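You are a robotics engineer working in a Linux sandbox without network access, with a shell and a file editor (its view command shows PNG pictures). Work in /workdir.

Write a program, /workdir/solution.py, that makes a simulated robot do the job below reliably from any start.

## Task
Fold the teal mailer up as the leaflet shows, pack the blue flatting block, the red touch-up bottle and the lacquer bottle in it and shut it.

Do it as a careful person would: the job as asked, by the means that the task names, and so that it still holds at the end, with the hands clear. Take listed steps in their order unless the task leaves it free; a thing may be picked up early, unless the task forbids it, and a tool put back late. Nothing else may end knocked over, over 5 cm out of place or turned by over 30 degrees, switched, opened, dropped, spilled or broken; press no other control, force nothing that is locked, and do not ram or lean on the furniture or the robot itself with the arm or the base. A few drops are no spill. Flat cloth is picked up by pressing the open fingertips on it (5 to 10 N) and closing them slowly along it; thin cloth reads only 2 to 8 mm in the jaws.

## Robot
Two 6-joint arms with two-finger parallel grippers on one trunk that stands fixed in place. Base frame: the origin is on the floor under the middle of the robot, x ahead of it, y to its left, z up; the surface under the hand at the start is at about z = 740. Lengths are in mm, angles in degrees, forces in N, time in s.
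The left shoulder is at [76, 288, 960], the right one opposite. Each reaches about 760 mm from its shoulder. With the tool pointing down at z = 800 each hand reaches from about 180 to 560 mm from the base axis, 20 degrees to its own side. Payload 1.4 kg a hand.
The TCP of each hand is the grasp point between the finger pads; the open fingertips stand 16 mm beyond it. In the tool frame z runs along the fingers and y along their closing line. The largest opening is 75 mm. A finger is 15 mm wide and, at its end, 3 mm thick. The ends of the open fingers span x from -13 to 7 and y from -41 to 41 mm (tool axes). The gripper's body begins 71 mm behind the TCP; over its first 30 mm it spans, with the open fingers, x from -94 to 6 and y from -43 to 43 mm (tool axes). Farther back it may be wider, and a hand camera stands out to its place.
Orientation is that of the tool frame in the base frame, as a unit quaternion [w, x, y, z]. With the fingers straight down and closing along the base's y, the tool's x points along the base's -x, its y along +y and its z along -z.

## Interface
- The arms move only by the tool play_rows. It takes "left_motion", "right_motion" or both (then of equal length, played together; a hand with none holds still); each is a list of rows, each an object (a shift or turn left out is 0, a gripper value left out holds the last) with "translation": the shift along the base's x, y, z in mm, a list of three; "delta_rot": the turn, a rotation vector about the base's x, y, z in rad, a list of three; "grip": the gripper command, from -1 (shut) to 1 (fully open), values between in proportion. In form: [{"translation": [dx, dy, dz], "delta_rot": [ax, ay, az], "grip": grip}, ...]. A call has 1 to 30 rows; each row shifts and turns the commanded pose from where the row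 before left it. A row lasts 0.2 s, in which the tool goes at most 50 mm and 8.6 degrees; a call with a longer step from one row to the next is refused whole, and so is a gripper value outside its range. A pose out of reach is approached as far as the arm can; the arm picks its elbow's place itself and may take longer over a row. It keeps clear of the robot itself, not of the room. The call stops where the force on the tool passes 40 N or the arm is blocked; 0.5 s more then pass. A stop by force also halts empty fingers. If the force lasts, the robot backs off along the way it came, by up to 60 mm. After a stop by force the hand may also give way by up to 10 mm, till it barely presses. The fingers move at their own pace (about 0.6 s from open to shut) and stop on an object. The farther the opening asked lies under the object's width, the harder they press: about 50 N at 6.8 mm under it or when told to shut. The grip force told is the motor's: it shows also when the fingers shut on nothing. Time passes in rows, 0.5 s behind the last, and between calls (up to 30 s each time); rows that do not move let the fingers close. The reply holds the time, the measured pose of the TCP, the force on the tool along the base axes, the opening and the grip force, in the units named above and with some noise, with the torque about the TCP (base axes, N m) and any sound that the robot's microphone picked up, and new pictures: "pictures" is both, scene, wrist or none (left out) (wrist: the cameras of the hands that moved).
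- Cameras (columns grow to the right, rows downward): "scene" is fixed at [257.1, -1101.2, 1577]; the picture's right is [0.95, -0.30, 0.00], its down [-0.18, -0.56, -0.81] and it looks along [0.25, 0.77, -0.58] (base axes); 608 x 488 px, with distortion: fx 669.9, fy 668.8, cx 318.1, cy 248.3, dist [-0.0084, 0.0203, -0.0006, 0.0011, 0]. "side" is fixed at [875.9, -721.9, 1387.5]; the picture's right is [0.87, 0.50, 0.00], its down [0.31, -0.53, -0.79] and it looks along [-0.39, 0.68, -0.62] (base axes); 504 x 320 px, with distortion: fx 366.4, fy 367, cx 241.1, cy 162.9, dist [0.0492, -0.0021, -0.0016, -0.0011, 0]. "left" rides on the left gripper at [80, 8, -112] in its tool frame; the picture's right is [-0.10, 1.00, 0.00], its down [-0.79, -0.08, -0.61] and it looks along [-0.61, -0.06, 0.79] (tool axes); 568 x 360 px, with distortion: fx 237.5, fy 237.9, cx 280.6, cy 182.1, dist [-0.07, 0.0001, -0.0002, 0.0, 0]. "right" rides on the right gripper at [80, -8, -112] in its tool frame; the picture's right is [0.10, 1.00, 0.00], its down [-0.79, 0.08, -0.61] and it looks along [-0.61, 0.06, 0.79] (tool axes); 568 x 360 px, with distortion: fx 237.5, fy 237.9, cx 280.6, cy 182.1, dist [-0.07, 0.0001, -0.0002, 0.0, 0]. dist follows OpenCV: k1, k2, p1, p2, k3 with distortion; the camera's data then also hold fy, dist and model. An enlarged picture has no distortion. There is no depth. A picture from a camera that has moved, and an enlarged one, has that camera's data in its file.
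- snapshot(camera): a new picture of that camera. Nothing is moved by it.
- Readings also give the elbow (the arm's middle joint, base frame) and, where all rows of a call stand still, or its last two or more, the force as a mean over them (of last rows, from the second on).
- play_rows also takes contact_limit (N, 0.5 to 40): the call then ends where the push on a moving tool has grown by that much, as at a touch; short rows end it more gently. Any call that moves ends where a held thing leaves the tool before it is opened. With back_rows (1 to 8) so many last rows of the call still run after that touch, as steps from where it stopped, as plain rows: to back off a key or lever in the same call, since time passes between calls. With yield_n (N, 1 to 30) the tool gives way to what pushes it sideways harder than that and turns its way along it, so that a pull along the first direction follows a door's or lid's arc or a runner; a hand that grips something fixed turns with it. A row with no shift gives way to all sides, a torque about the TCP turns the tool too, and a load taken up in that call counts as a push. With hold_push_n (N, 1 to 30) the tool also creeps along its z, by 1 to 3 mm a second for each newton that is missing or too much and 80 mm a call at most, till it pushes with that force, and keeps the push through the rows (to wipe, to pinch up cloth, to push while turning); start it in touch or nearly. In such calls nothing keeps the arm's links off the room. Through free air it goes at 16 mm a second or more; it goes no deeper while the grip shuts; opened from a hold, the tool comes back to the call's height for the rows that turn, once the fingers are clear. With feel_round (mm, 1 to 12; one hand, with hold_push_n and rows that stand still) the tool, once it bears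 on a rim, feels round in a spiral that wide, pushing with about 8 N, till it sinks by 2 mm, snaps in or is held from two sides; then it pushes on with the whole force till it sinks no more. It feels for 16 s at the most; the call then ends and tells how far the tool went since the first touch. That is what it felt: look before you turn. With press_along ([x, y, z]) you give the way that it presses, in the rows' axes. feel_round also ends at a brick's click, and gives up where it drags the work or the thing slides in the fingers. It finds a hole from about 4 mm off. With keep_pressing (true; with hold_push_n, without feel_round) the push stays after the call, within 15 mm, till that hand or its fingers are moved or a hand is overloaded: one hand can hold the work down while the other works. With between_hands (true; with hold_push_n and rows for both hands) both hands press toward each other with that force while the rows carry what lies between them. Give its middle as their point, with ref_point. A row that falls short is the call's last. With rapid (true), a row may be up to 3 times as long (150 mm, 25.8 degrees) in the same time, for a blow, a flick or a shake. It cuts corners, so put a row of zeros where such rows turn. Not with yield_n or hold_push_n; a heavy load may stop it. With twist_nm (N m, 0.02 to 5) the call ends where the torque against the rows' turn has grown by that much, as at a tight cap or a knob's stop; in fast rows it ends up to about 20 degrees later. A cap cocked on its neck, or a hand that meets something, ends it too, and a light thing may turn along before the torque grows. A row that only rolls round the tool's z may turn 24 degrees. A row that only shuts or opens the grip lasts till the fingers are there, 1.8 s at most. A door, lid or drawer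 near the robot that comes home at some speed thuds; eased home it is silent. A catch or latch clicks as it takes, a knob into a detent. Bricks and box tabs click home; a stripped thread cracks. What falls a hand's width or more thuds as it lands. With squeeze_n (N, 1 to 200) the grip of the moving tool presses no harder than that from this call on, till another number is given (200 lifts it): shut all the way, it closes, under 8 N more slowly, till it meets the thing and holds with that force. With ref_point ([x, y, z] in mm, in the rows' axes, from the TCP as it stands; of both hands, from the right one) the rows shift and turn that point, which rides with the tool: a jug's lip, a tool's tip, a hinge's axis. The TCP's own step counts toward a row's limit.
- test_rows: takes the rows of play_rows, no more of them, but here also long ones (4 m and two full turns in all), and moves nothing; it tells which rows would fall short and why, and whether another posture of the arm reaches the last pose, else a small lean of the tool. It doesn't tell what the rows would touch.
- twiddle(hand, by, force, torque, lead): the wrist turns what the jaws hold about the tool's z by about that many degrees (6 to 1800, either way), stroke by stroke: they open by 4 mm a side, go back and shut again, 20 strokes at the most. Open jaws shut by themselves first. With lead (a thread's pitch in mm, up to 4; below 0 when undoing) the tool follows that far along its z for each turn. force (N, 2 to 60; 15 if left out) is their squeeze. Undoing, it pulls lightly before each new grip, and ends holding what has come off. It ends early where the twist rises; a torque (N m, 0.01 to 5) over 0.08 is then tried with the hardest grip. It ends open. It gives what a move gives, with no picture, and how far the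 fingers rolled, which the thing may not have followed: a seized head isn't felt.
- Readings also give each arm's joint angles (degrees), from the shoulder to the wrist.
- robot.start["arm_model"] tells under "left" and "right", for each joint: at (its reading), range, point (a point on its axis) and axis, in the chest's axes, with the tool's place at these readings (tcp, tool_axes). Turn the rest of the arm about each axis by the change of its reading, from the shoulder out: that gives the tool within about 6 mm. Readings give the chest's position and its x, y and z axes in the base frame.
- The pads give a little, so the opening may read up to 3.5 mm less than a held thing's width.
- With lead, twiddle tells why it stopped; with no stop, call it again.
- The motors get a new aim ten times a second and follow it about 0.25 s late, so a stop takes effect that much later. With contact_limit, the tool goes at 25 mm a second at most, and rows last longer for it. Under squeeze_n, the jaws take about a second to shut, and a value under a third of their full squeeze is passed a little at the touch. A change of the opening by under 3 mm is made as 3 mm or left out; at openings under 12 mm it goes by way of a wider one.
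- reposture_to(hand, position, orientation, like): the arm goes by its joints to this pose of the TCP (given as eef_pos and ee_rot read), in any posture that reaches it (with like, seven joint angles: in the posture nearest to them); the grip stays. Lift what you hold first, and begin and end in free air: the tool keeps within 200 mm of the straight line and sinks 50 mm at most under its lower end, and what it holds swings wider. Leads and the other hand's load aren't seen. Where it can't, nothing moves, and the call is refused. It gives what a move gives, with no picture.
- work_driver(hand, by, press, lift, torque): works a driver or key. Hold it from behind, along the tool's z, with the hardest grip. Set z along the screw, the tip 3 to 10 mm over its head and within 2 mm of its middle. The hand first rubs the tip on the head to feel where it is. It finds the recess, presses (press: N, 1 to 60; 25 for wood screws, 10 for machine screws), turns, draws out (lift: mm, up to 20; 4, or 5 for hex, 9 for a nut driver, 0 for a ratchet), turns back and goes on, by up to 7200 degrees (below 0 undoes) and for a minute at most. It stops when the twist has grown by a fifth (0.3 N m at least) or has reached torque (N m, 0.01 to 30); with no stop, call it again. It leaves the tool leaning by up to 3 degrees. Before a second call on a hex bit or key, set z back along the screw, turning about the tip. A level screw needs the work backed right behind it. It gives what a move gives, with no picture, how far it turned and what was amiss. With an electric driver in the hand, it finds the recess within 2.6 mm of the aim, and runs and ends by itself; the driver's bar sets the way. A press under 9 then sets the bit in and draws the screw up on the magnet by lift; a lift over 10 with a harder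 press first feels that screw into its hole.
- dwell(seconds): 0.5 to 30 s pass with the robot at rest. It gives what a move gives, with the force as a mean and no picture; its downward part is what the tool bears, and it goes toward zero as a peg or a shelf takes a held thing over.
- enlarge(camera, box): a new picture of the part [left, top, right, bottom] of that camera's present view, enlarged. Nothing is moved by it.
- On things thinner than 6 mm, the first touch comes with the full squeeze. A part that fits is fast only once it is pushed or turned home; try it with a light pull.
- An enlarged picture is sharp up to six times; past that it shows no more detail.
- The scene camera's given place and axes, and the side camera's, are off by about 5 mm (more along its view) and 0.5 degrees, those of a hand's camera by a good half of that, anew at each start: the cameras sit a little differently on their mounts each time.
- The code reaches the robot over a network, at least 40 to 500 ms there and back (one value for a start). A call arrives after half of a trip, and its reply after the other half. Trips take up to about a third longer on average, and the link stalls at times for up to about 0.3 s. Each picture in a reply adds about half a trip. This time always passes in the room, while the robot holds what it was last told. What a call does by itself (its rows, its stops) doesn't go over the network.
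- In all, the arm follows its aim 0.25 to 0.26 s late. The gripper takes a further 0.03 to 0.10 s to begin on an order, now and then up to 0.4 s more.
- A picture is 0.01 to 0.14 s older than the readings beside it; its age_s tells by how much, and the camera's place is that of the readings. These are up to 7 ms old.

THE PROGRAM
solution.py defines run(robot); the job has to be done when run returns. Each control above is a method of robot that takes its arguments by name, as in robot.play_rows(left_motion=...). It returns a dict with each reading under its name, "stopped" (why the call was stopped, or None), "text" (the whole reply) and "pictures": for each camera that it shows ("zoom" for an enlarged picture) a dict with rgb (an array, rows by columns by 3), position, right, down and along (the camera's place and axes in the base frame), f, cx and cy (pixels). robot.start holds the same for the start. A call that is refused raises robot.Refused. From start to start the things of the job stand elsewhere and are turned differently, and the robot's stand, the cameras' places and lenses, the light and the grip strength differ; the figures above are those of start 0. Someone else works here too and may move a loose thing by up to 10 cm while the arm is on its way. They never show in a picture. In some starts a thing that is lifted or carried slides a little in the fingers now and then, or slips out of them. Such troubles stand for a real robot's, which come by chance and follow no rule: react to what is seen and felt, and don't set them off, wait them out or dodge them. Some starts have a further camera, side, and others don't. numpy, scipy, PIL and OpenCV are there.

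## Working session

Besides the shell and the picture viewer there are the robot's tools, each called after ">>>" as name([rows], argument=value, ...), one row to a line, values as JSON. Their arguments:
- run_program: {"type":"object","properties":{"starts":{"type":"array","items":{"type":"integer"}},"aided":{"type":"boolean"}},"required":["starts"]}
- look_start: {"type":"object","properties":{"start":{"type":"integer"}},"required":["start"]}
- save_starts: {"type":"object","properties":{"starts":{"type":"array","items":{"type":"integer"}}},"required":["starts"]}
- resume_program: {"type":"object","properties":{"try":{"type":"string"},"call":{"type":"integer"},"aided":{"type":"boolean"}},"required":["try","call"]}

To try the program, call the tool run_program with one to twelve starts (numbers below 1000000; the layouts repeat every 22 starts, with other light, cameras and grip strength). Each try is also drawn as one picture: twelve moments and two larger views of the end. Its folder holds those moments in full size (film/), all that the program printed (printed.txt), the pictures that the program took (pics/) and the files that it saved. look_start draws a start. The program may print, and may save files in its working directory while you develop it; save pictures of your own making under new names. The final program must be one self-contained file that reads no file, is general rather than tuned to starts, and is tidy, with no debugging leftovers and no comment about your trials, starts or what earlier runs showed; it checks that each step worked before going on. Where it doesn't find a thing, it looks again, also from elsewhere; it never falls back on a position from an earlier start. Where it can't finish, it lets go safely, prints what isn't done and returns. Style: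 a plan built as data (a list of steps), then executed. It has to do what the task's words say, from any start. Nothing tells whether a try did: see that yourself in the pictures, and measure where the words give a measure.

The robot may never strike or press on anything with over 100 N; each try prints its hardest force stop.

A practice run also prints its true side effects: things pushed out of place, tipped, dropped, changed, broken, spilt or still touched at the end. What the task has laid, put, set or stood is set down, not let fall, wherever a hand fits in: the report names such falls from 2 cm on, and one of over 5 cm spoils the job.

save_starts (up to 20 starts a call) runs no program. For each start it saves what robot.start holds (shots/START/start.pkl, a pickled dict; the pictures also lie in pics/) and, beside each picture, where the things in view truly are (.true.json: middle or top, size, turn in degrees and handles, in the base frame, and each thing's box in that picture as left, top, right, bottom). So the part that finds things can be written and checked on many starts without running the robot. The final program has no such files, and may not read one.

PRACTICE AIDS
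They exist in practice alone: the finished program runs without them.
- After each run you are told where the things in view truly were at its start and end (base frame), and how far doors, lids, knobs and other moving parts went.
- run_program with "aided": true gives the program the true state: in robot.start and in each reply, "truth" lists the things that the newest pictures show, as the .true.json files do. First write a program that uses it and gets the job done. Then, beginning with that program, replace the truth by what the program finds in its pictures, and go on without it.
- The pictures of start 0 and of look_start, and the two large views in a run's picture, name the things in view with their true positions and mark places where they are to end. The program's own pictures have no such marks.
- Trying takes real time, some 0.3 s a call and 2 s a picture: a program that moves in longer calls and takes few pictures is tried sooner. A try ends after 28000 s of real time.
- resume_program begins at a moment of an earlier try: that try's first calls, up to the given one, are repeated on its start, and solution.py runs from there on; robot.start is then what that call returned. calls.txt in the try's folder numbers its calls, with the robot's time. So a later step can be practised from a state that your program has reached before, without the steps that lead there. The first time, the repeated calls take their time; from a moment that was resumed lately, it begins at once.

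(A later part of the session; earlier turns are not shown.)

View /workdir/m.jpg

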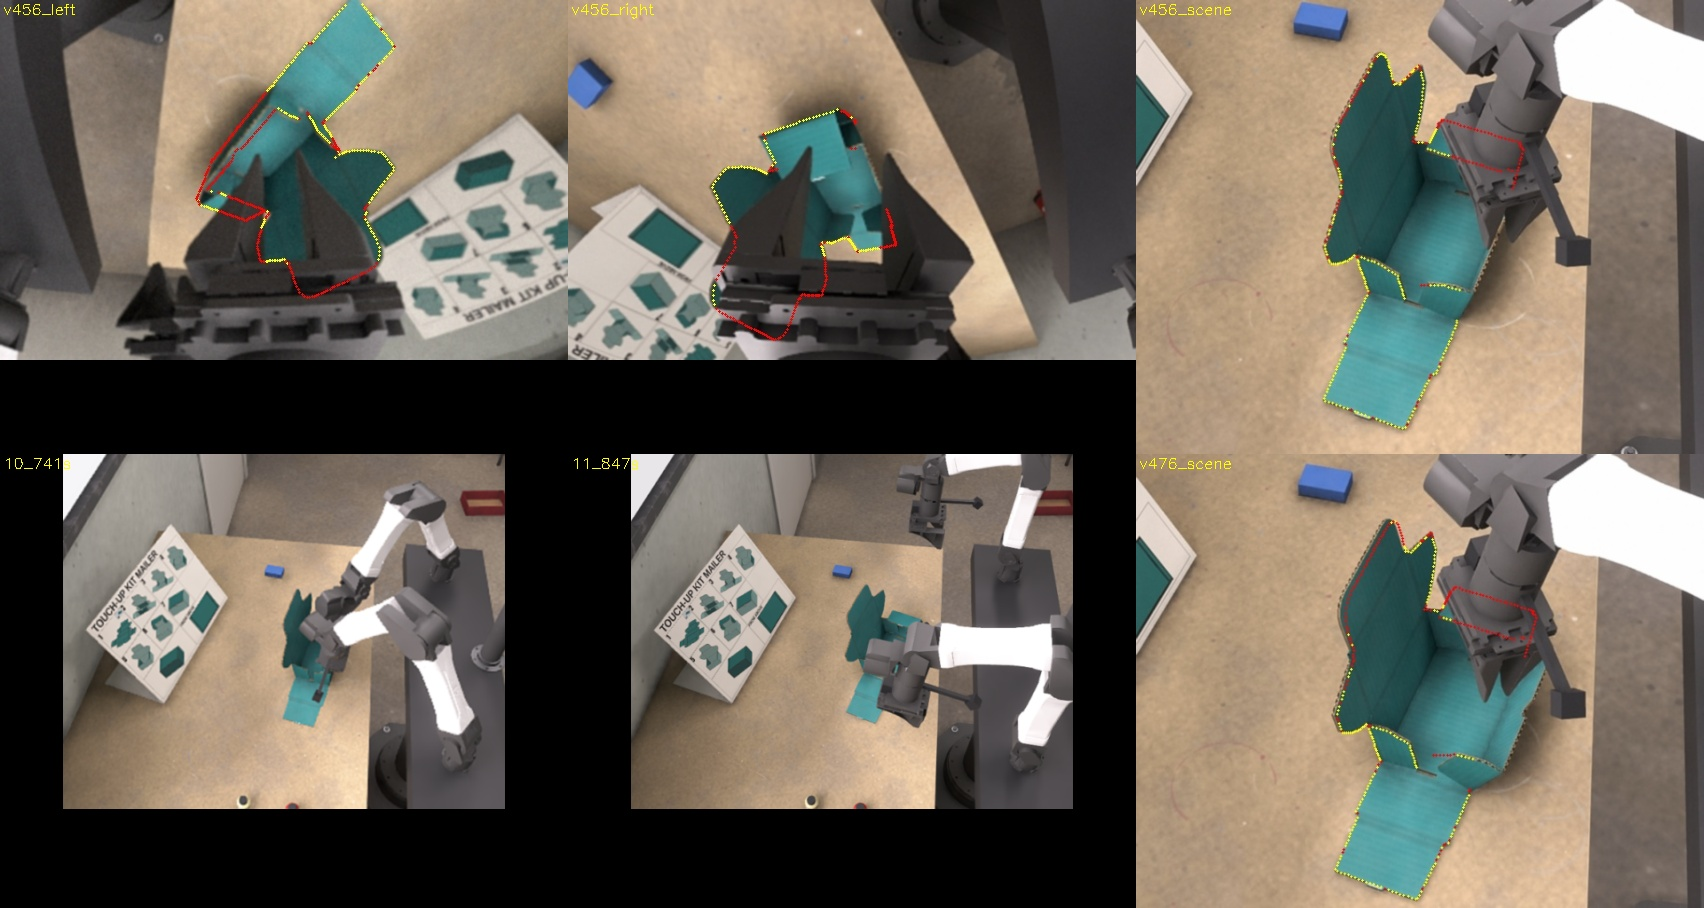

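```bash
cd /workdir; ls; wc -l src/*; cat mk.sh; cat st; cat lg
```

```text
box.py
devlib.py
dry.py
e.py
ed.py
kin.py
lg
m.jpg
mk.sh
mont.py
off.py
pics
runs
shots
solution.py
src
st
start0
t1.py
tmp
vis.py
  174 src/a_geo.py
  114 src/b_arm.py
  271 src/c_see.py
  209 src/d_fit.py
  128 src/e_rig.py
  274 src/f_steps.py
  239 src/g_walls.py
   86 src/h_sides.py
  123 src/i_lid.py
  232 src/j_things.py
   62 src/k_plan.py
    1 src/y_flags.py
   97 src/z_dev.py
 2010 total
#!/bin/bash
# mk.sh [last] [run step]
cd /workdir; { cat src/[a-z]_*.py; echo "LAST=${1:-None}"; if [ -n "$2" ]; then echo "RESUME=('$2',$3)"; else echo "RESUME=None"; fi; } > solution.py
python -m pyflakes solution.py 2>/dev/null | head; python -c "import ast;ast.parse(open('solution.py').read())"
[ -n "$2" ] && grep "== \(step\|end\) $3 " runs/$2*/log.txt; true
#!/bin/bash
# st n: one line per run
date +%T; for d in $(ls -d /workdir/runs/*|tail -${1:-4}); do echo "$(basename $d): $(grep '== \(step\|end\)' $d/log.txt | tail -1) | $(grep FAILED $d/log.txt | cut -c1-400)"; done
#!/bin/bash
# lg [n]: log of the last n runs
for d in $(ls -d /workdir/runs/*|tail -${1:-1}); do echo "--- $(basename $d)"; cut -c1-${W:-250} $d/log.txt | sed -E "s/ (LFE|LBE|LO|LT|LI|RFE|RBE|RO|RT|RI)=(8[89]|9[0-3])\b//g" | tail -${T:-70}; done
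```

```bash
cd /workdir; cat src/a_geo.py src/b_arm.py
```

```text
import cv2
import numpy as np
from scipy.spatial.transform import Rotation

TABLE = 740.0
CARD = 3.0
UP = np.array([0.0, 0.0, 1.0])
TIP = np.array([0.0, 0.0, 16.0])
CORNER = np.array([5.0, 0.0, 16.0])
HANDS = ("left", "right")
OTHER = {"left": "right", "right": "left"}
OUTWARD = {"left": 1, "right": -1}


class Trouble(Exception):
    """A step did not come out as it should."""


# ---------------------------------------------------------------- geometry

def vec(*values):
    return np.array(values, float)


def unit(v):
    return np.asarray(v, float) / np.linalg.norm(v)


def limited(v, most):
    return v * most / max(most, np.linalg.norm(v))


def sin(degrees):
    return np.sin(np.radians(degrees))


def cos(degrees):
    return np.cos(np.radians(degrees))


def wrap(degrees):
    return (degrees + 180) % 360 - 180


def heading(degrees):
    return vec(cos(degrees), sin(degrees), 0)


def bearing(v):
    return np.degrees(np.arctan2(v[1], v[0]))


def rot(rotvec):
    return cv2.Rodrigues(np.asarray(rotvec, float))[0]


def turn(axis, degrees):
    return rot(np.asarray(axis, float) * np.radians(degrees))


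def rotvec(R):
    return Rotation.from_matrix(R).as_rotvec()


def inside(polygon, points):
    a, b = polygon, np.roll(polygon, -1, 0)
    x, y = points[:, :1], points[:, 1:2]
    cut = (b[:, 0] - a[:, 0]) * (y - a[:, 1]) / (b[:, 1] - a[:, 1] + 1e-12) + a[:, 0]
    return (((a[:, 1] > y) != (b[:, 1] > y)) & (x < cut)).sum(1) % 2 == 1


# ---------------------------------------------------------------- the mailer
# Its frame lies under the middle of the floor panel: u to the right, v toward the lid, w up.

def make_panels():
    """name: (parent, point on the crease, axis that folds it inward, outline on the flat blank)"""
    def arc(u, v, radius, first, last, n):
        return [(u + radius * cos(t), v + radius * sin(t)) for t in np.linspace(first, last, n)]

    def strip(u0, u1, half0, half1):
        return [(u0, -half0), (u1, -half1), (u1, half1), (u0, half0)]

    def band(half, v0, v1):
        return [(-half, v0), (half, v0), (half, v1), (-half, v1)]

    panels = {
        "floor": (None, (0, 0), (1, 0), band(85.7, -49, 49)),
        "front": ("floor", (0, -49), (-1, 0),
                  [(-82.4, -49), (-82.4, -114)] + arc(0, -114, 11, 180, 0, 7) + [(82.4, -114), (82.4, -49)]),
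        "back": ("floor", (0, 49), (1, 0), band(82.4, 49, 114)),
        "lid": ("back", (0, 114), (1, 0), band(74.4, 114, 208.6)),
        "tuck": ("lid", (0, 208.6), (1, 0),
                 [(-69.4, 208.6), (69.4, 208.6)] + arc(45.4, 243, 24, 0, 90, 5) + arc(-45.4, 243, 24, 90, 180, 5)),
    }
    ear = [(82.4, 52), (123, 52), (126.5, 55.5), (126.5, 97), (102, 111), (82.4, 112)]
    wing = [(74.4, 117), (84, 118), (94, 122), (104, 129), (116, 140), (129.5, 156), (129.5, 182), (74.4, 202)]
    for sign, side in ((-1, "left "), (1, "right ")):
        for name, parent, outline in (
                ("front ear", "front", [(u, -v) for u, v in ear[::-1]]),
                ("back ear", "back", ear),
                ("wing", "lid", wing),
                ("outer", "floor", strip(85.7, 150.8, 50, 50)),
                ("top", side + "outer", strip(150.8, 157.5, 46, 46)),
                ("inner", side + "top", strip(157.5, 219.5, 46, 43.5))):
            panels[side + name] = (parent, (sign * outline[0][0], 0), (0, -sign),
                                   [(sign * u, v) for u, v in outline[::sign]])
    return {name: (parent, vec(*point, CARD / 2), vec(*axis, 0), np.array(outline, float))
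            for name, (parent, point, axis, outline) in panels.items()}


def make_rim(spacing=4.0):
    """Points along all outlines: their panel, place, outward direction and whether they lie on a crease."""
    rows = []
    for index, name in enumerate(NAMES):
        outline = PANELS[name][3]
        for a, b in zip(outline, np.roll(outline, -1, 0)):
            n = max(1, round(np.linalg.norm(b - a) / spacing))
            out = unit([b[1] - a[1], a[0] - b[0]])
            points = a + np.outer((np.arange(n) + 0.5) / n, b - a)
            crease = np.any([inside(PANELS[m][3], points + 0.4 * out) for m in NAMES if m != name], 0)
            rows += [(index, *point, *out, flag) for point, flag in zip(points, crease)]
    rows = np.array(rows)
    return rows[:, 0].astype(int), rows[:, 1:3], rows[:, 3:5], rows[:, 5] > 0


def hangs_on(name, crease):
    return name is not None and (name == crease or hangs_on(PANELS[name][0], crease))


PANELS = make_panels()
NAMES = list(PANELS)
CREASES = NAMES[1:]
RIM_PANEL, RIM_POINT, RIM_OUT, RIM_CREASE = make_rim()
HANGS_ON = np.array([[hangs_on(name, crease) for crease in CREASES] for name in NAMES])


class Mailer:
    """Its state: place (3), tilt about x and y, yaw, then the angle of every crease (mm, degrees)."""
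    KEYS = ["x", "y", "z", "tilt x", "tilt y", "yaw"] + CREASES

    def __init__(self, state):
        self.state = np.array(state, float)
        self.p = self.state[:3]
        self.R = rot(np.radians([state[3], state[4], 0])) @ turn(UP, state[5])
        self.u, self.v = self.R[:, 0], self.R[:, 1]

    @classmethod
    def lying(cls, x, y, yaw):
        return cls([x, y, TABLE, 0, 0, yaw] + [0] * len(CREASES))

    def __getitem__(self, key):
        return self.state[self.KEYS.index(key)]

    def at(self, u, v, w=0.0):
        return self.p + self.R @ vec(u, v, w)

    def local(self, points):
        return (points - self.p) @ self.R

    def frames(self):
        frames = {"floor": (self.R, self.p)}
        for name, angle in zip(CREASES, self.state[6:]):
            parent, point, axis, _ = PANELS[name]
            R, p = frames[parent]
            fold = turn(axis, angle)
            frames[name] = (R @ fold, p + R @ (point - fold @ point))
        return frames

    def on(self, panel, u, v, w=CARD / 2):
        """Where a point of the flat blank is now."""
        R, p = self.frames()[panel]
        return p + R @ vec(u, v, w)


# ---------------------------------------------------------------- the arms

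class Arm:
    """One arm's kinematics, and the errors between its readings and where the hand truly is.

    error: joint offsets (6, degrees), sag under its weight (6, degrees), camera mount (3 mm, 3 degrees).
    """
    JOINTS = [0, 1, 3, 4, 5, 6]
    ERROR_SPREAD = vec(1.2, 1.8, 2.2, 3, 3, 3, 0, .3, .5, .7, .3, 0, 2.2, 2.2, 2.2, .3, .3, .3)
    PLAY_SPREAD = vec(.1, .1, .12, .25, .25, .25)
    STIFFNESS = vec(80, 80, 80, 10, 10, 10)

    def __init__(self, name, start):
        model, chest = start["arm_model"][name], np.array(start["chest position"], float)
        self.name = name
        self.q0 = np.array(model["at"], float)[self.JOINTS]
        self.limits = np.array(model["range"], float)[self.JOINTS]
        self.points = np.array(model["point"], float)[self.JOINTS] + chest
        self.axes = np.array([unit(model["axis"][j]) for j in self.JOINTS])
        self.tcp = np.array(model["tcp"], float) + chest
        self.R0 = Rotation.from_matrix(np.array(model["tool_axes"]).T).as_matrix()
        self.base = vec(*self.points[0][:2], TABLE)
        self.error = np.zeros(18)
        self.read(start)
        self.resync()
        self.unsure = False

    def read(self, reply):
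        self.q = np.array(reply[self.name + "_joint angles"], float)[self.JOINTS]
        self.read_p = np.array(reply[self.name + "_eef_pos"], float)
        self.read_R = Rotation.from_quat(np.roll(reply[self.name + "_ee_rot"], -1)).as_matrix()
        self.gap = reply[self.name + "_finger_gap"]
        self.force = np.array(reply[self.name + "_force"], float)

    def resync(self):
        """After a stop the robot's command is where the hand has got to."""
        self.command, self.aim, self.aim_q = (self.read_p, self.read_R), self.pose(), self.q
        self.push, self.unsure = np.zeros(3), True

    def forward(self, q):
        R, t, points, axes = np.eye(3), np.zeros(3), [], []
        for point, axis, angle in zip(self.points, self.axes, q - self.q0):
            points.append(R @ point + t)
            axes.append(R @ axis)
            joint = turn(axis, angle)
            R, t = R @ joint, t + R @ (point - joint @ point)
        return R @ self.tcp + t, R @ self.R0, np.array(points), np.array(axes)

    def inverse(self, p, R, q=None):
        """Joint angles for a pose, and how far they keep from their limits (below zero: out of reach)."""
        q = vec(bearing(p - self.base), 40, 90, 35, 90, 0) if q is None else q
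        for _ in range(30):
            p_now, R_now, points, axes = self.forward(q)
            miss = np.r_[p - p_now, 200 * rotvec(R @ R_now.T)]
            if np.linalg.norm(miss) < 0.2:
                q = wrap(q)
                return q, np.minimum(q - self.limits[:, 0], self.limits[:, 1] - q).min()
            J = np.vstack([np.cross(axes, p_now - points).T, 200 * axes.T])
            step = np.degrees(J.T @ np.linalg.solve(J @ J.T + 9 * np.eye(6), miss))
            q = q + step * min(1, 25 / np.abs(step).max())
        return np.clip(wrap(q), *self.limits.T), -90.0

    def offsets(self, q, error):
        p, _, points, axes = self.forward(q)
        return error[:6] + error[6:12] * (np.cross(p - points, -UP) * axes).sum(1) / 400

    def drift(self, q, error, play=0):
        """The rigid motion (R, t) from the hand as read at these joint angles to the true hand."""
        p0, R0 = self.forward(q)[:2]
        p1, R1 = self.forward(q + self.offsets(q, error) + play)[:2]
        return R1 @ R0.T, p1 - R1 @ R0.T @ p0

    def pose(self):
        R, t = self.drift(self.q, self.error)
        return R @ self.read_p + t, R @ self.read_R

    def tip(self, offset=TIP):
        p, R = self.pose()
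        return p + R @ offset

    def command_for(self, p, R, push=np.zeros(3)):
        """The pose to ask for so that the hand truly goes to (p, R) while its fingertips push with a force."""
        q, margin = self.inverse(p, R, self.aim_q)
        if margin > -20:
            self.aim_q = q - self.offsets(q, self.error)
        drift, t = self.drift(self.aim_q, self.error)
        p0, R0, points, axes = self.forward(self.aim_q)
        give = np.cross(axes, p0 + R0 @ TIP - points) @ push / 1000 / self.STIFFNESS
        p1, R1 = self.forward(self.aim_q + np.degrees(give))[:2]
        return drift.T @ (p - t) + p1 - p0, R1 @ R0.T @ drift.T @ R


def tool(along, closing, camera):
    """The hand's orientation: fingers along one direction, closing along another, its camera toward a third."""
    z = unit(along)
    x = unit(np.cross(closing, z))
    x = x if x @ camera > 0 else -x
    return np.column_stack([x, np.cross(z, x), z])


def leaning(toward, tilt):
    """A direction that leans from straight down toward a level one."""
    return unit([toward[0], toward[1], 0]) * sin(tilt) - UP * cos(tilt)


def raised(pose, height):
    return pose[0] + height * UP, pose[1]


def tip_at(point, R, offset=TIP):
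    """The pose that puts a point of the hand (the fingertips, unless told otherwise) at a place."""
    return point - R @ offset, R
```

```bash
cd /workdir; cat src/c_see.py src/d_fit.py
```

```text
# ---------------------------------------------------------------- pictures

def ramp(values, zero, one):
    return np.clip((values - zero) / (one - zero), 0, 1)


def bench_grid(xs, ys, height=0.0):
    return np.dstack([*np.meshgrid(xs, ys), np.full((len(ys), len(xs)), TABLE + height)])


class View:
    """A picture with its camera. p and R are the camera's place and axes as best known."""

    def __init__(self, name, picture, arm=None):
        self.name, self.arm = name, arm
        self.image = cv2.GaussianBlur(np.asarray(picture["rgb"], np.float32), (0, 0), 0.7)
        self.given_p = self.p = np.array(picture["position"], float)
        axes = np.column_stack([picture["right"], picture["down"], picture["along"]])
        self.given_R = self.R = Rotation.from_matrix(axes).as_matrix()
        self.f = vec(picture["f"], picture.get("fy", picture["f"]))
        self.centre = vec(picture["cx"], picture["cy"])
        self.dist = np.zeros(5) if picture.get("dist") is None else np.array(picture["dist"], float)
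        self.size = vec(*self.image.shape[1::-1])
        if arm:
            self.q, self.tool_R, self.gap = arm.q, arm.read_R, arm.gap
        r, g, b = np.moveaxis(self.image, 2, 0)
        self.green = np.ascontiguousarray(g)
        self.teal = (np.minimum(g, b) - r - np.maximum(0, b - 1.15 * g)) / (r + g + b + 60)
        self.colours = self.sort_colours()
        self.label = (self.teal > 0.06).astype(np.float32) - self.colours["bench"]
        self.coarse = None

    def sort_colours(self):
        """For each colour a layer from 0 to 1. The bench's own colour tells the picture's brightness and cast."""
        pixels = self.project(bench_grid(np.arange(330, 700, 8), np.arange(-400, 400, 8)))
        seen = self.sample(self.image, pixels)[self.shows(pixels)]
        seen = seen[seen[:, 0] >= 0.95 * seen[:, 1:].max(1)]
        warmth = seen[:, 0] - seen[:, 2]
        bench = np.median(seen[warmth >= np.percentile(warmth, 40)], 0) if len(seen) > 20 else vec(150, 130, 105)
        r, g, b = np.moveaxis(np.log((self.image + 8) / (bench + 8)).astype(np.float32), 2, 0)
        plain = ramp(self.teal, 0.07, 0.04)
        black = self.specks(ramp(r, -0.05, -0.4) * ramp(b - r, 0.05, 0.22) * ramp(b - g, 0.55, 0.4) * plain)
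        glint = ramp(b - r, 0.15, 0.3) * plain * cv2.dilate(black, np.ones((15, 15)))
        return {"bench": ramp(r - b, -0.22, -0.12) * ramp(r - g, 0.35, 0.2) * ramp(g, -1.1, -0.8) * plain,
                "blue": ramp(b - g, 0.25, 0.5) * ramp(b - r, 0.55, 0.85) * plain,
                "red": ramp(r - g, 0.2, 0.6),
                "cream": ramp(g - r, 0.0, 0.07) * ramp(g, -0.25, 0.15) * ramp(b - g, 0.3, 0.18) * plain,
                "black": np.maximum(black, 0.8 * glint)}

    def specks(self, layer, largest=60):
        """A layer without its lines and without the patches that are larger than so many mm on the bench."""
        solid = cv2.morphologyEx((layer > 0.3).astype(np.uint8), cv2.MORPH_OPEN, np.ones((3, 3)))
        _, patches, boxes, middles = cv2.connectedComponentsWithStats(solid)
        depth = (TABLE + 25 - self.p[2]) / np.minimum(self.rays(middles)[:, 2], -0.05)
        small = boxes[:, 2:4].max(1) * depth / self.f[0] < largest
        return layer * cv2.dilate((small[patches] & (patches > 0)).astype(np.uint8), np.ones((3, 3)))

    def project(self, points):
        d = (np.asarray(points, float) - self.p) @ self.R
        x, y = np.moveaxis(d[..., :2] / np.maximum(d[..., 2:], 1e-3), -1, 0)
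        k, r2 = self.dist, np.minimum(x * x + y * y, 3.3)
        radial = 1 + k[0] * r2 + k[1] * r2 ** 2 + k[4] * r2 ** 3
        bent = np.stack([x * radial + 2 * k[2] * x * y + k[3] * (r2 + 2 * x * x),
                         y * radial + k[2] * (r2 + 2 * y * y) + 2 * k[3] * x * y], -1)
        return np.where(((d[..., 2] > 15) & (r2 < 3.2))[..., None], self.centre + self.f * bent, -1e4)

    def rays(self, pixels):
        K = np.array([[self.f[0], 0, self.centre[0]], [0, self.f[1], self.centre[1]], [0, 0, 1]])
        flat = cv2.undistortPoints(np.asarray(pixels, float).reshape(-1, 1, 2), K, self.dist)[:, 0]
        return np.c_[flat, np.ones(len(flat))] @ self.R.T

    def shows(self, pixels, border=4):
        return np.all((pixels > border) & (pixels < self.size - 1 - border), -1)

    @staticmethod
    def sample(layer, pixels):
        return cv2.remap(layer, np.asarray(pixels, np.float32), None, cv2.INTER_LINEAR)

    def at(self, layer, points):
        """A layer's values where these points are seen; zero outside the picture."""
        return self.sample(layer, self.project(points))

    def overlap(self, frames, shrink=4):
        """How much of a mailer with these panel frames would fall on teal, less what would fall on the bench."""
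        size = (self.size / shrink).astype(int)
        if self.coarse is None:
            grid = np.stack(np.meshgrid(np.arange(size[0]), np.arange(size[1])), -1) * shrink
            straight = np.dstack([(grid - self.centre) / self.f, np.ones(size[::-1])])
            self.coarse = self.sample(cv2.blur(self.label, (shrink, shrink)),
                                      self.project(self.p + 100 * straight @ self.R.T))
        mask = np.zeros(size[::-1], np.uint8)
        for name, (R, p) in frames.items():
            d = (PANELS[name][3] @ R[:, :2].T + p + R[:, 2] * CARD / 2 - self.p) @ self.R
            if d[:, 2].max() > 20:
                pixels = (self.centre + self.f * d[:, :2] / np.maximum(d[:, 2:], 10)) / shrink
                cv2.fillPoly(mask, [np.round(pixels * 8).astype(np.int32)], 1, cv2.LINE_8, 3)
        return float((self.coarse * mask).sum())


def crossings(frames, eye, points):
    """For each ray from the eye and each panel: how far along it meets the panel (1: at its point)."""
    found = np.full((len(points), len(NAMES)), np.inf)
    for index, name in enumerate(NAMES):
        R, p = frames[name]
        origin, rays = (eye - p) @ R, (points - eye) @ R
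        for face in (0, CARD):
            t = (face - origin[2]) / (rays[:, 2] + 1e-9)
            met = (t > 0) & inside(PANELS[name][3], origin[:2] + t[:, None] * rays[:, :2])
            found[met, index] = np.minimum(found[met, index], t[met])
    return found


def expected_edges(frames, view):
    """The points where the picture should show the end of a teal face, against the room or against a cut edge."""
    R = np.array([frames[name][0] for name in NAMES])[RIM_PANEL]
    normal, out = R[:, :, 2], np.einsum("nij,nj->ni", R[:, :, :2], RIM_OUT)
    P = np.einsum("nij,nj->ni", R[:, :, :2], RIM_POINT) + np.array([frames[name][1] for name in NAMES])[RIM_PANEL]
    facing = ((view.p - P) * normal).sum(1) / np.linalg.norm(view.p - P, axis=1)
    P = P + normal * (facing[:, None] > 0) * CARD
    k = np.flatnonzero(view.shows(view.project(P)) & (np.abs(facing) > 0.15))
    P, out, along, panel = P[k], out[k], np.cross(normal[k], out[k]), RIM_PANEL[k]
    distance = np.linalg.norm(P - view.p, axis=1)
    ray = (P - view.p) / distance[:, None]
    across = np.cross(ray, along)
    across *= (np.sign((across * out).sum(1)) / np.linalg.norm(across, axis=1))[:, None]
    before = crossings(frames, view.p, P - out)
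    before[np.arange(len(k)), panel] = np.inf
    cut = np.where(RIM_CREASE[k], 0, CARD * np.maximum(0, -(out * ray).sum(1)))
    beyond = crossings(frames, view.p, P + across * (cut + 1.2)[:, None]).min(1, initial=np.inf)
    free = np.isinf(beyond)
    use = (before.min(1, initial=np.inf) > 1 - 2 / distance) & (free | (cut * view.f[0] / distance > 1.2) & (beyond > 1))
    pixels = view.project(P)
    n = (view.project(P + along) - pixels)[:, ::-1] * [1, -1]
    n *= (np.sign(((view.project(P + across) - pixels) * n).sum(1)) / (np.linalg.norm(n, axis=1) + 1e-9))[:, None]
    return {"P": P[use], "pixel": pixels[use], "normal": n[use], "panel": panel[use], "free": free[use]}


def find_edges(view, edges, reach):
    """How far from each expected point, along its normal, the picture has such an edge, and whether it has one."""
    if not len(edges["P"]):
        return np.zeros(0), np.zeros(0, bool)
    reach = np.broadcast_to(reach, len(edges["P"]))[:, None]
    s = np.arange(-np.ceil(reach.max()) - 2, np.ceil(reach.max()) + 2.1, 0.5)
    n = edges["normal"][:, None]
    line = edges["pixel"][:, None] + n * s[:, None]
    beside = [line + n[..., ::-1] * [shift, -shift] for shift in (-2, 0, 2)]
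    teal = np.array([view.sample(view.teal, points) for points in beside])
    green = np.array([view.sample(view.green, points) for points in beside])
    fades = (teal[..., :-6] - teal[..., 6:]).min(0)
    darkens = 0.25 * ((green[..., :-6] - green[..., 6:]) / (green[..., :-6] + 20)).min(0)
    valid = (teal[1, :, :-6] > 0.08) & view.shows(line[:, 3:-3], 3)
    score, s = np.where(edges["free"][:, None], fades, np.maximum(fades, darkens)) * valid, s[3:-3]
    peak = (score >= np.roll(score, 1, 1)) & (score > np.roll(score, -1, 1)) & (score > 0.05) & (np.abs(s) <= reach)
    peak &= np.roll(valid, 1, 1) & np.roll(valid, -1, 1)
    j = np.argmax(peak * (np.minimum(score, 0.15) + 0.05) / (1 + (s / (0.6 * reach)) ** 2), 1).clip(1, len(s) - 2)
    a, b, c = (score[np.arange(len(j)), j + k] for k in (-1, 0, 1))
    return s[j] + 0.25 * np.clip((a - c) / np.minimum(a - 2 * b + c, -1e-6), -1, 1), peak[np.arange(len(j)), j]


def find_fingertip(view, near):
    """The pixel of the dark fingertip that points up the picture near a pixel, or None."""
    x, y = np.round(near).astype(int)
    patch = cv2.resize(view.image[y - 14:y + 16, x - 14:x + 15].max(2), None, fx=4, fy=4, interpolation=cv2.INTER_CUBIC)
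    dark, light = np.percentile(patch[-24:], 12), np.median(patch[:12])
    if light < 1.6 * dark or patch[:12].min() < 0.7 * light:
        return None
    parts = cv2.connectedComponents((patch < (dark + light) / 2).astype(np.uint8))[1]
    rows, columns = np.nonzero(parts == np.bincount(parts[-4], minlength=2)[1:].argmax() + 1)
    if not len(rows) or rows.min() < 12:
        return None
    return vec(x - 14 + (columns[rows < rows.min() + 6].mean() - 1.5) / 4, y - 14 + (rows.min() - 2) / 4)




def match_blank(views, cell=5):
    """The flat blank that covers the most teal and the least bench, and the share of it that was seen as teal."""
    xs, ys = np.arange(-60, 1000, cell), np.arange(-700, 700, cell)
    label = np.clip(sum(view.at(view.label, bench_grid(xs, ys)) for view in views), -1, 1)
    half, best = 280 // cell, (-np.inf,)
    for yaw in range(0, 360, 4):
        mask = np.zeros((2 * half + 1,) * 2, np.float32)
        for *_, outline in PANELS.values():
            cv2.fillPoly(mask, [np.round(outline @ turn(UP, yaw)[:2, :2].T / cell + half).astype(np.int32)], 1)
        _, share, _, (i, j) = cv2.minMaxLoc(cv2.matchTemplate(label, mask / mask.sum(), cv2.TM_CCORR))
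        best = max(best, (share, xs[i + half], ys[j + half], yaw))
    return Mailer.lying(*best[1:]), best[0]


class Thing:
    """A thing to pack: points of its surface by colour, the ways it can lie, and where it was last seen."""

    def __init__(self, name, hand, colour, size):
        self.name, self.hand, self.colour, self.size = name, hand, colour, vec(*size)
        self.round = size[0] == size[1]
        self.p, self.R, self.missed_at = None, np.eye(3), []
        if self.round:
            self.parts = {colour: self.rings((15, 2, 0.5), (12.5, 5, 1.5)),
                          "black": self.rings((8, 11, 0), (8, 19, 1), (7, 20, 9), (3, 20, 9))}
            self.stances = [(np.eye(3), [0]), (turn(vec(0, 1, 0), 90), range(0, 360, 15))]
        else:
            signs = np.array([(x, y, z) for x in np.linspace(-1, 1, 5) for y in (-1, 0, 1) for z in (-1, 1)])
            self.parts = {colour: (signs * (self.size / 2 - 1), None)}
            self.stances = [(np.eye(3), range(0, 180, 10)), (turn(vec(1, 0, 0), 90), range(0, 180, 10))]

    @staticmethod
    def rings(*rings):
        """Points and normals on rings of (radius, height, how much they face up)."""
        ways = [heading(angle) for angle in range(0, 360, 30)]
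        return (np.array([radius * way + z * UP for radius, z, _ in rings for way in ways]),
                np.array([unit(way + up * UP) for _, _, up in rings for way in ways]))

    def height(self, R=None):
        R = self.R if R is None else R
        return self.size[np.abs(R[2]).argmax()]

    def width(self, way):
        """Across a level direction."""
        return self.size[0 if self.round else np.abs(heading(way + 90) @ self.R).argmax()]

    def foot(self):
        return vec(*self.p[:2], TABLE)

    def likeness(self, view, places, R):
        """How well the picture shows it at each of these places, from 0 to 1."""
        total = np.ones(len(places))
        for colour, (points, normals) in self.parts.items():
            facing = np.ones(len(points)) if normals is None else np.clip(normals @ R.T @ unit(view.p - places[0]), 0, 0.4)
            total *= view.at(view.colours[colour], places[:, None] + points @ R.T) @ facing / (facing.sum() + 1e-3)
        round_about = places[:, None] + [self.size.max() * heading(angle) for angle in range(0, 360, 30)]
        ground = view.at(view.colours["bench"], round_about) + (view.at(view.teal, round_about) > 0.06)
        if not self.round:
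            ray = unit(places[0] - view.p)
            ways = np.array([turn(ray, angle) @ unit(np.cross(ray, view.R[:, 0])) for angle in range(0, 360, 20)])
            outline = ways * (np.abs(ways @ R) @ self.size / 2 + 2 + 1.5 * np.linalg.norm(places[0] - view.p) / view.f[0])[:, None]
            total *= 1 - view.at(view.colours[self.colour], places[:, None] + outline).mean(1)
        if self.colour == "cream":
            total *= ramp(view.at(view.colours["red"], places[:, None] + self.parts["cream"][0] @ R.T).mean(1), 0.15, 0.03)
        return total ** (1 / len(self.parts)) * ramp(ground.mean(1), 0.3, 0.7)

    def match(self, view, near=None, within=130, cell=4):
        """Its likeness, middle and axes where the picture shows it best."""
        xs, ys = np.arange(200, 800, cell), np.arange(-600, 600, cell)
        grid = bench_grid(xs, ys, 22)
        hint = np.prod([cv2.blur(view.at(view.colours[colour], grid), (9, 9)) for colour in self.parts], 0)
        hint *= cv2.blur(np.abs(view.at(view.label, grid)), (25, 25)) ** 2
        hint *= np.linalg.norm(grid - view.p, axis=2) < 2.3 * view.f[0]
        if near is not None:
            hint *= np.linalg.norm((grid - near)[..., :2], axis=2) < within
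        best = (0.0, None, None)
        for _ in range(5):
            seed = grid.reshape(-1, 3)[hint.argmax()]
            hint *= np.linalg.norm(grid - seed, axis=2) > 30
            for k, (stance, yaws) in enumerate(self.stances):
                middle = vec(*seed[:2], TABLE + self.height(stance) / 2)
                for span, steps in ((21, 15), (4, 9)):
                    offsets = np.linspace(-span, span, steps)
                    places = middle + (bench_grid(offsets, offsets) - TABLE * UP).reshape(-1, 3)
                    scores = np.array([self.likeness(view, places, turn(UP, yaw) @ stance) for yaw in yaws])
                    weights = np.exp(60 * (scores - scores.max()))
                    middle, yaw = weights.sum(0) @ places / weights.sum(), yaws[weights.sum(1).argmax()]
                    yaws = yaw + np.linspace(-8, 8, 9) if len(yaws) > 1 else yaws
                misses = sum(np.linalg.norm(middle - place) < 45 for place in self.missed_at if near is None)
                best = max(best, (scores.max() * (0.75 if k else 1) * 0.8 ** misses, middle, turn(UP, yaw) @ stance), key=lambda found: found[0])
        return best


def make_things():
    return [Thing("blue flatting block", "right", "blue", (60, 38, 20)),
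            Thing("red touch-up bottle", "left", "red", (32, 32, 40)),
            Thing("lacquer bottle", "left", "cream", (32, 32, 40))]
class Estimate:
    """What is known about the arms' errors, the fixed cameras and the mailer, refined with every picture."""
    PART = {"left": slice(0, 18), "right": slice(18, 36), "scene": slice(36, 42), "side": slice(42, 48),
            "left play": slice(48, 54), "right play": slice(54, 60), "mailer": slice(60, 60 + len(Mailer.KEYS))}
    EDGE_NOISE = 2.0

    def __init__(self, arms):
        self.arms = arms
        self.x = np.zeros(self.PART["mailer"].stop)
        fixed = vec(6, 6, 6, 0.5, 0.5, 0.5)
        self.cov = np.diag(np.r_[Arm.ERROR_SPREAD, Arm.ERROR_SPREAD, fixed, fixed, np.zeros(len(self.x) - 48)] ** 2)
        self.doubt = self.cov[:48, :48].copy()
        self.random = np.random.default_rng(0)

    @property
    def mailer(self):
        return Mailer(self.x[self.PART["mailer"]])

    def index(self, key):
        return self.PART["mailer"].start + Mailer.KEYS.index(key)

    def spread(self, key):
        return np.sqrt(self.cov[self.index(key), self.index(key)])

    def forget(self, indices, spread):
        self.cov[indices, :] = self.cov[:, indices] = 0
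        self.cov[indices, indices] = np.square(spread)

    def expect(self, key, value=None, spread=0.0):
        """Take a new guess for one of the mailer's values."""
        if value is not None:
            self.x[self.index(key)] = value
        self.forget([self.index(key)], spread)

    def suppose(self, guesses):
        """guesses {key: (value, spread)}"""
        for key, (value, spread) in guesses.items():
            self.expect(key, value, spread)

    def loosen(self, keys, spread):
        for key in keys:
            self.cov[self.index(key), self.index(key)] += spread ** 2

    def trust_cameras(self):
        """Hold the arms' and cameras' errors fixed, so that a poor fit cannot spoil them."""
        self.doubt = self.cov[:48, :48].copy()
        self.forget(np.arange(48), 0)

    def doubt_cameras(self):
        self.cov[:48, :48] = self.doubt

    def place(self, view, x=None):
        x = self.x if x is None else x
        error = x[self.PART[view.name]]
        if view.arm:
            R, t = view.arm.drift(view.q, error, x[self.PART[view.name + " play"]])
            view.p = R @ (view.given_p + view.tool_R @ error[12:15]) + t
            view.R = R @ rot(view.tool_R @ np.radians(error[15:])) @ view.given_R
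        else:
            view.p, view.R = view.given_p + error[:3], rot(np.radians(error[3:])) @ view.given_R
        return view

    def camera_motion(self, view):
        """How the camera shifts and turns with each value."""
        motion = np.zeros((6, len(self.x)))
        self.place(view)
        p, R = view.p, view.R
        for part in [view.name] + [view.name + " play"] * bool(view.arm):
            for i in range(self.PART[part].start, self.PART[part].stop):
                if self.cov[i, i] > 0:
                    self.place(view, self.x + 0.1 * np.eye(len(self.x))[i])
                    motion[:, i] = np.r_[view.p - p, rotvec(view.R @ R.T)] / 0.1
        self.place(view)
        return motion

    def slopes(self, view, motion, mailer, frames, P, normal, panel):
        """How each edge point moves along its normal in the picture with each value."""
        pixel = view.project(P)
        G = np.stack([((view.project(P + 0.1 * axis) - pixel) * normal).sum(1) / 0.1 for axis in np.eye(3)], 1)
        J = -np.hstack([G, np.cross(P - view.p, G)]) @ motion
        columns = [G, np.radians(np.cross(P - mailer.p, G))]
        for k, name in enumerate(CREASES):
            (R, p), (_, point, axis, _) = frames[name], PANELS[name]
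            columns.append((np.radians((np.cross(R @ axis, P - p - R @ point) * G).sum(1)) * HANGS_ON[panel, k])[:, None])
        J[:, self.PART["mailer"]] = np.hstack(columns)
        return J

    def root(self):
        values, vectors = np.linalg.eigh(self.cov)
        return vectors[:, values > 1e-9] * np.sqrt(values[values > 1e-9])

    def search(self, views, motions, root, tries):
        """A rough fit by the areas of teal, for when the guess may be far off."""
        places = [(view.p, view.R) for view in views]

        def score(z):
            change = root @ z
            frames, total = Mailer((self.x + change)[self.PART["mailer"]]).frames(), 0.0
            for view, motion, (p, R) in zip(views, motions, places):
                twist = motion @ change
                view.p, view.R = p + twist[:3], rot(twist[3:]) @ R
                total += view.overlap(frames)
            return total - 0.5 * z @ z

        best = np.zeros(root.shape[1])
        for width in (1.2, 0.8, 0.5, 0.35, 0.25, 0.15, 0.1):
            guesses = np.vstack([best, best + width * self.random.standard_normal((tries, len(best)))])
            top = guesses[np.argsort([-score(z) for z in guesses])[:5]]
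            best = max([top[0], top.mean(0)], key=score)
        return best

    def fit(self, views, tries=0):
        """Bring the estimate into line with these pictures. Gives the share of expected edges found in each."""
        for hand in HANDS:
            self.x[self.PART[hand + " play"]] = 0
            self.forget(np.arange(len(self.x))[self.PART[hand + " play"]], Arm.PLAY_SPREAD)
        motions = [self.camera_motion(view) for view in views]
        root, x0 = self.root(), self.x.copy()
        z = self.search(views, motions, root, tries) if tries else np.zeros(root.shape[1])
        for width in np.array([1, 0.7, 0.45, 0.3, 0.2, 0.1, 0.05, 0]) * (1.0 if tries else 2.5):
            self.x = x0 + root @ z
            mailer = self.mailer
            frames, rows, misses, reaches, shares = mailer.frames(), [], [], [], []
            for view, motion in zip(views, motions):
                edges = expected_edges(frames, self.place(view))
                J = self.slopes(view, motion, mailer, frames, edges["P"], edges["normal"], edges["panel"]) @ root
                reach = np.clip(width * np.linalg.norm(J, axis=1), 0, 32) + 3
                miss, found = find_edges(view, edges, reach)
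                rows.append(J[found]), misses.append(miss[found]), reaches.append(reach[found])
                shares.append(found.sum() / (len(found) + 1))
            J, miss, reach = np.vstack(rows), np.concatenate(misses), np.concatenate(reaches)
            step = np.zeros(len(z))
            for soft in (1, 0.5, 0.35, 0.35):
                weight = 1 / (1 + ((miss - J @ step) / (soft * reach)) ** 2) ** 2 / (self.EDGE_NOISE * reach / 3) ** 2
                information = np.eye(len(z)) + J.T @ (J * weight[:, None])
                step = np.linalg.solve(information, J.T @ (weight * miss) - z)
            z = z + step
        self.x, self.cov = x0 + root @ z, root @ np.linalg.solve(information, root.T)
        self.share_errors()
        for view in views:
            self.place(view)
        return shares

    def agreement(self, views, changes):
        """How well the pictures would show the mailer with some of its values changed."""
        state = self.mailer.state
        for key, value in changes.items():
            state[Mailer.KEYS.index(key)] = value
        frames, total = Mailer(state).frames(), 0.0
        for view in views:
            miss, found = find_edges(view, expected_edges(frames, view), 4)
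            total += (found * (2.2 - (miss / 3) ** 2) - 0.7).sum() + 0.3 * view.overlap(frames)
        return total

    def fit_any(self, views, tries):
        """Fit, and also try other guesses: the mailer may have been moved, and a crease in doubt may be at any angle."""
        doubtful = [crease for crease in CREASES if self.spread(crease) >= 6]
        guess = self.x.copy(), self.cov.copy()
        shares = self.fit(views, tries)

        def try_also(changes, tries):
            nonlocal guess, shares
            score, x, cov = self.agreement(views, {}), self.x, self.cov
            self.x, self.cov = guess[0].copy(), guess[1].copy()
            self.suppose(changes)
            new_guess = self.x.copy(), self.cov.copy()
            new_shares = self.fit(views, tries)
            if self.agreement(views, {}) > score + 10:
                guess, shares = new_guess, new_shares
            else:
                self.x, self.cov = x, cov
                self.share_errors()
                for view in views:
                    self.place(view)

        if max(shares) < 0.42:
            try_also({"x": (None, 50), "y": (None, 50), "yaw": (None, 25)}, 150)
        for crease in doubtful:
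            angle = max(range(-4, 116, 4), key=lambda angle: self.agreement(views, {crease: angle}))
            if abs(angle - self.mailer[crease]) > 5:
                try_also({crease: (angle, 5)}, tries)
        return shares

    def fit_fingertips(self, view):
        """The fingertips in a hand's own picture tell how its camera sits on the mount."""
        points = view.arm.read_p + np.array([[5.7, s * (view.gap / 2 + 2), 16] for s in (-1, 1)]) @ view.tool_R.T
        mount = np.arange(12, 18) + self.PART[view.name].start

        def pixels(error):
            view.p = view.given_p + view.tool_R @ error[:3]
            view.R = rot(view.tool_R @ np.radians(error[3:])) @ view.given_R
            return view.project(points)

        expected = pixels(self.x[mount])
        seen = [find_fingertip(view, pixel) for pixel in expected]
        if all(pixel is not None for pixel in seen):
            J = np.zeros((4, len(self.x)))
            J[:, mount] = np.column_stack([(pixels(self.x[mount] + 0.1 * e) - expected).ravel() / 0.1 for e in np.eye(6)])
            miss, noise = (seen - expected).ravel(), J @ self.cov @ J.T + 1.5 ** 2 * np.eye(4)
            if miss @ np.linalg.solve(noise, miss) < 20:
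                gain = self.cov @ J.T @ np.linalg.inv(noise)
                self.x, self.cov = self.x + gain @ miss, self.cov - gain @ J @ self.cov
        self.share_errors()

    def share_errors(self):
        for hand in HANDS:
            self.arms[hand].error = self.x[self.PART[hand]].copy()
```

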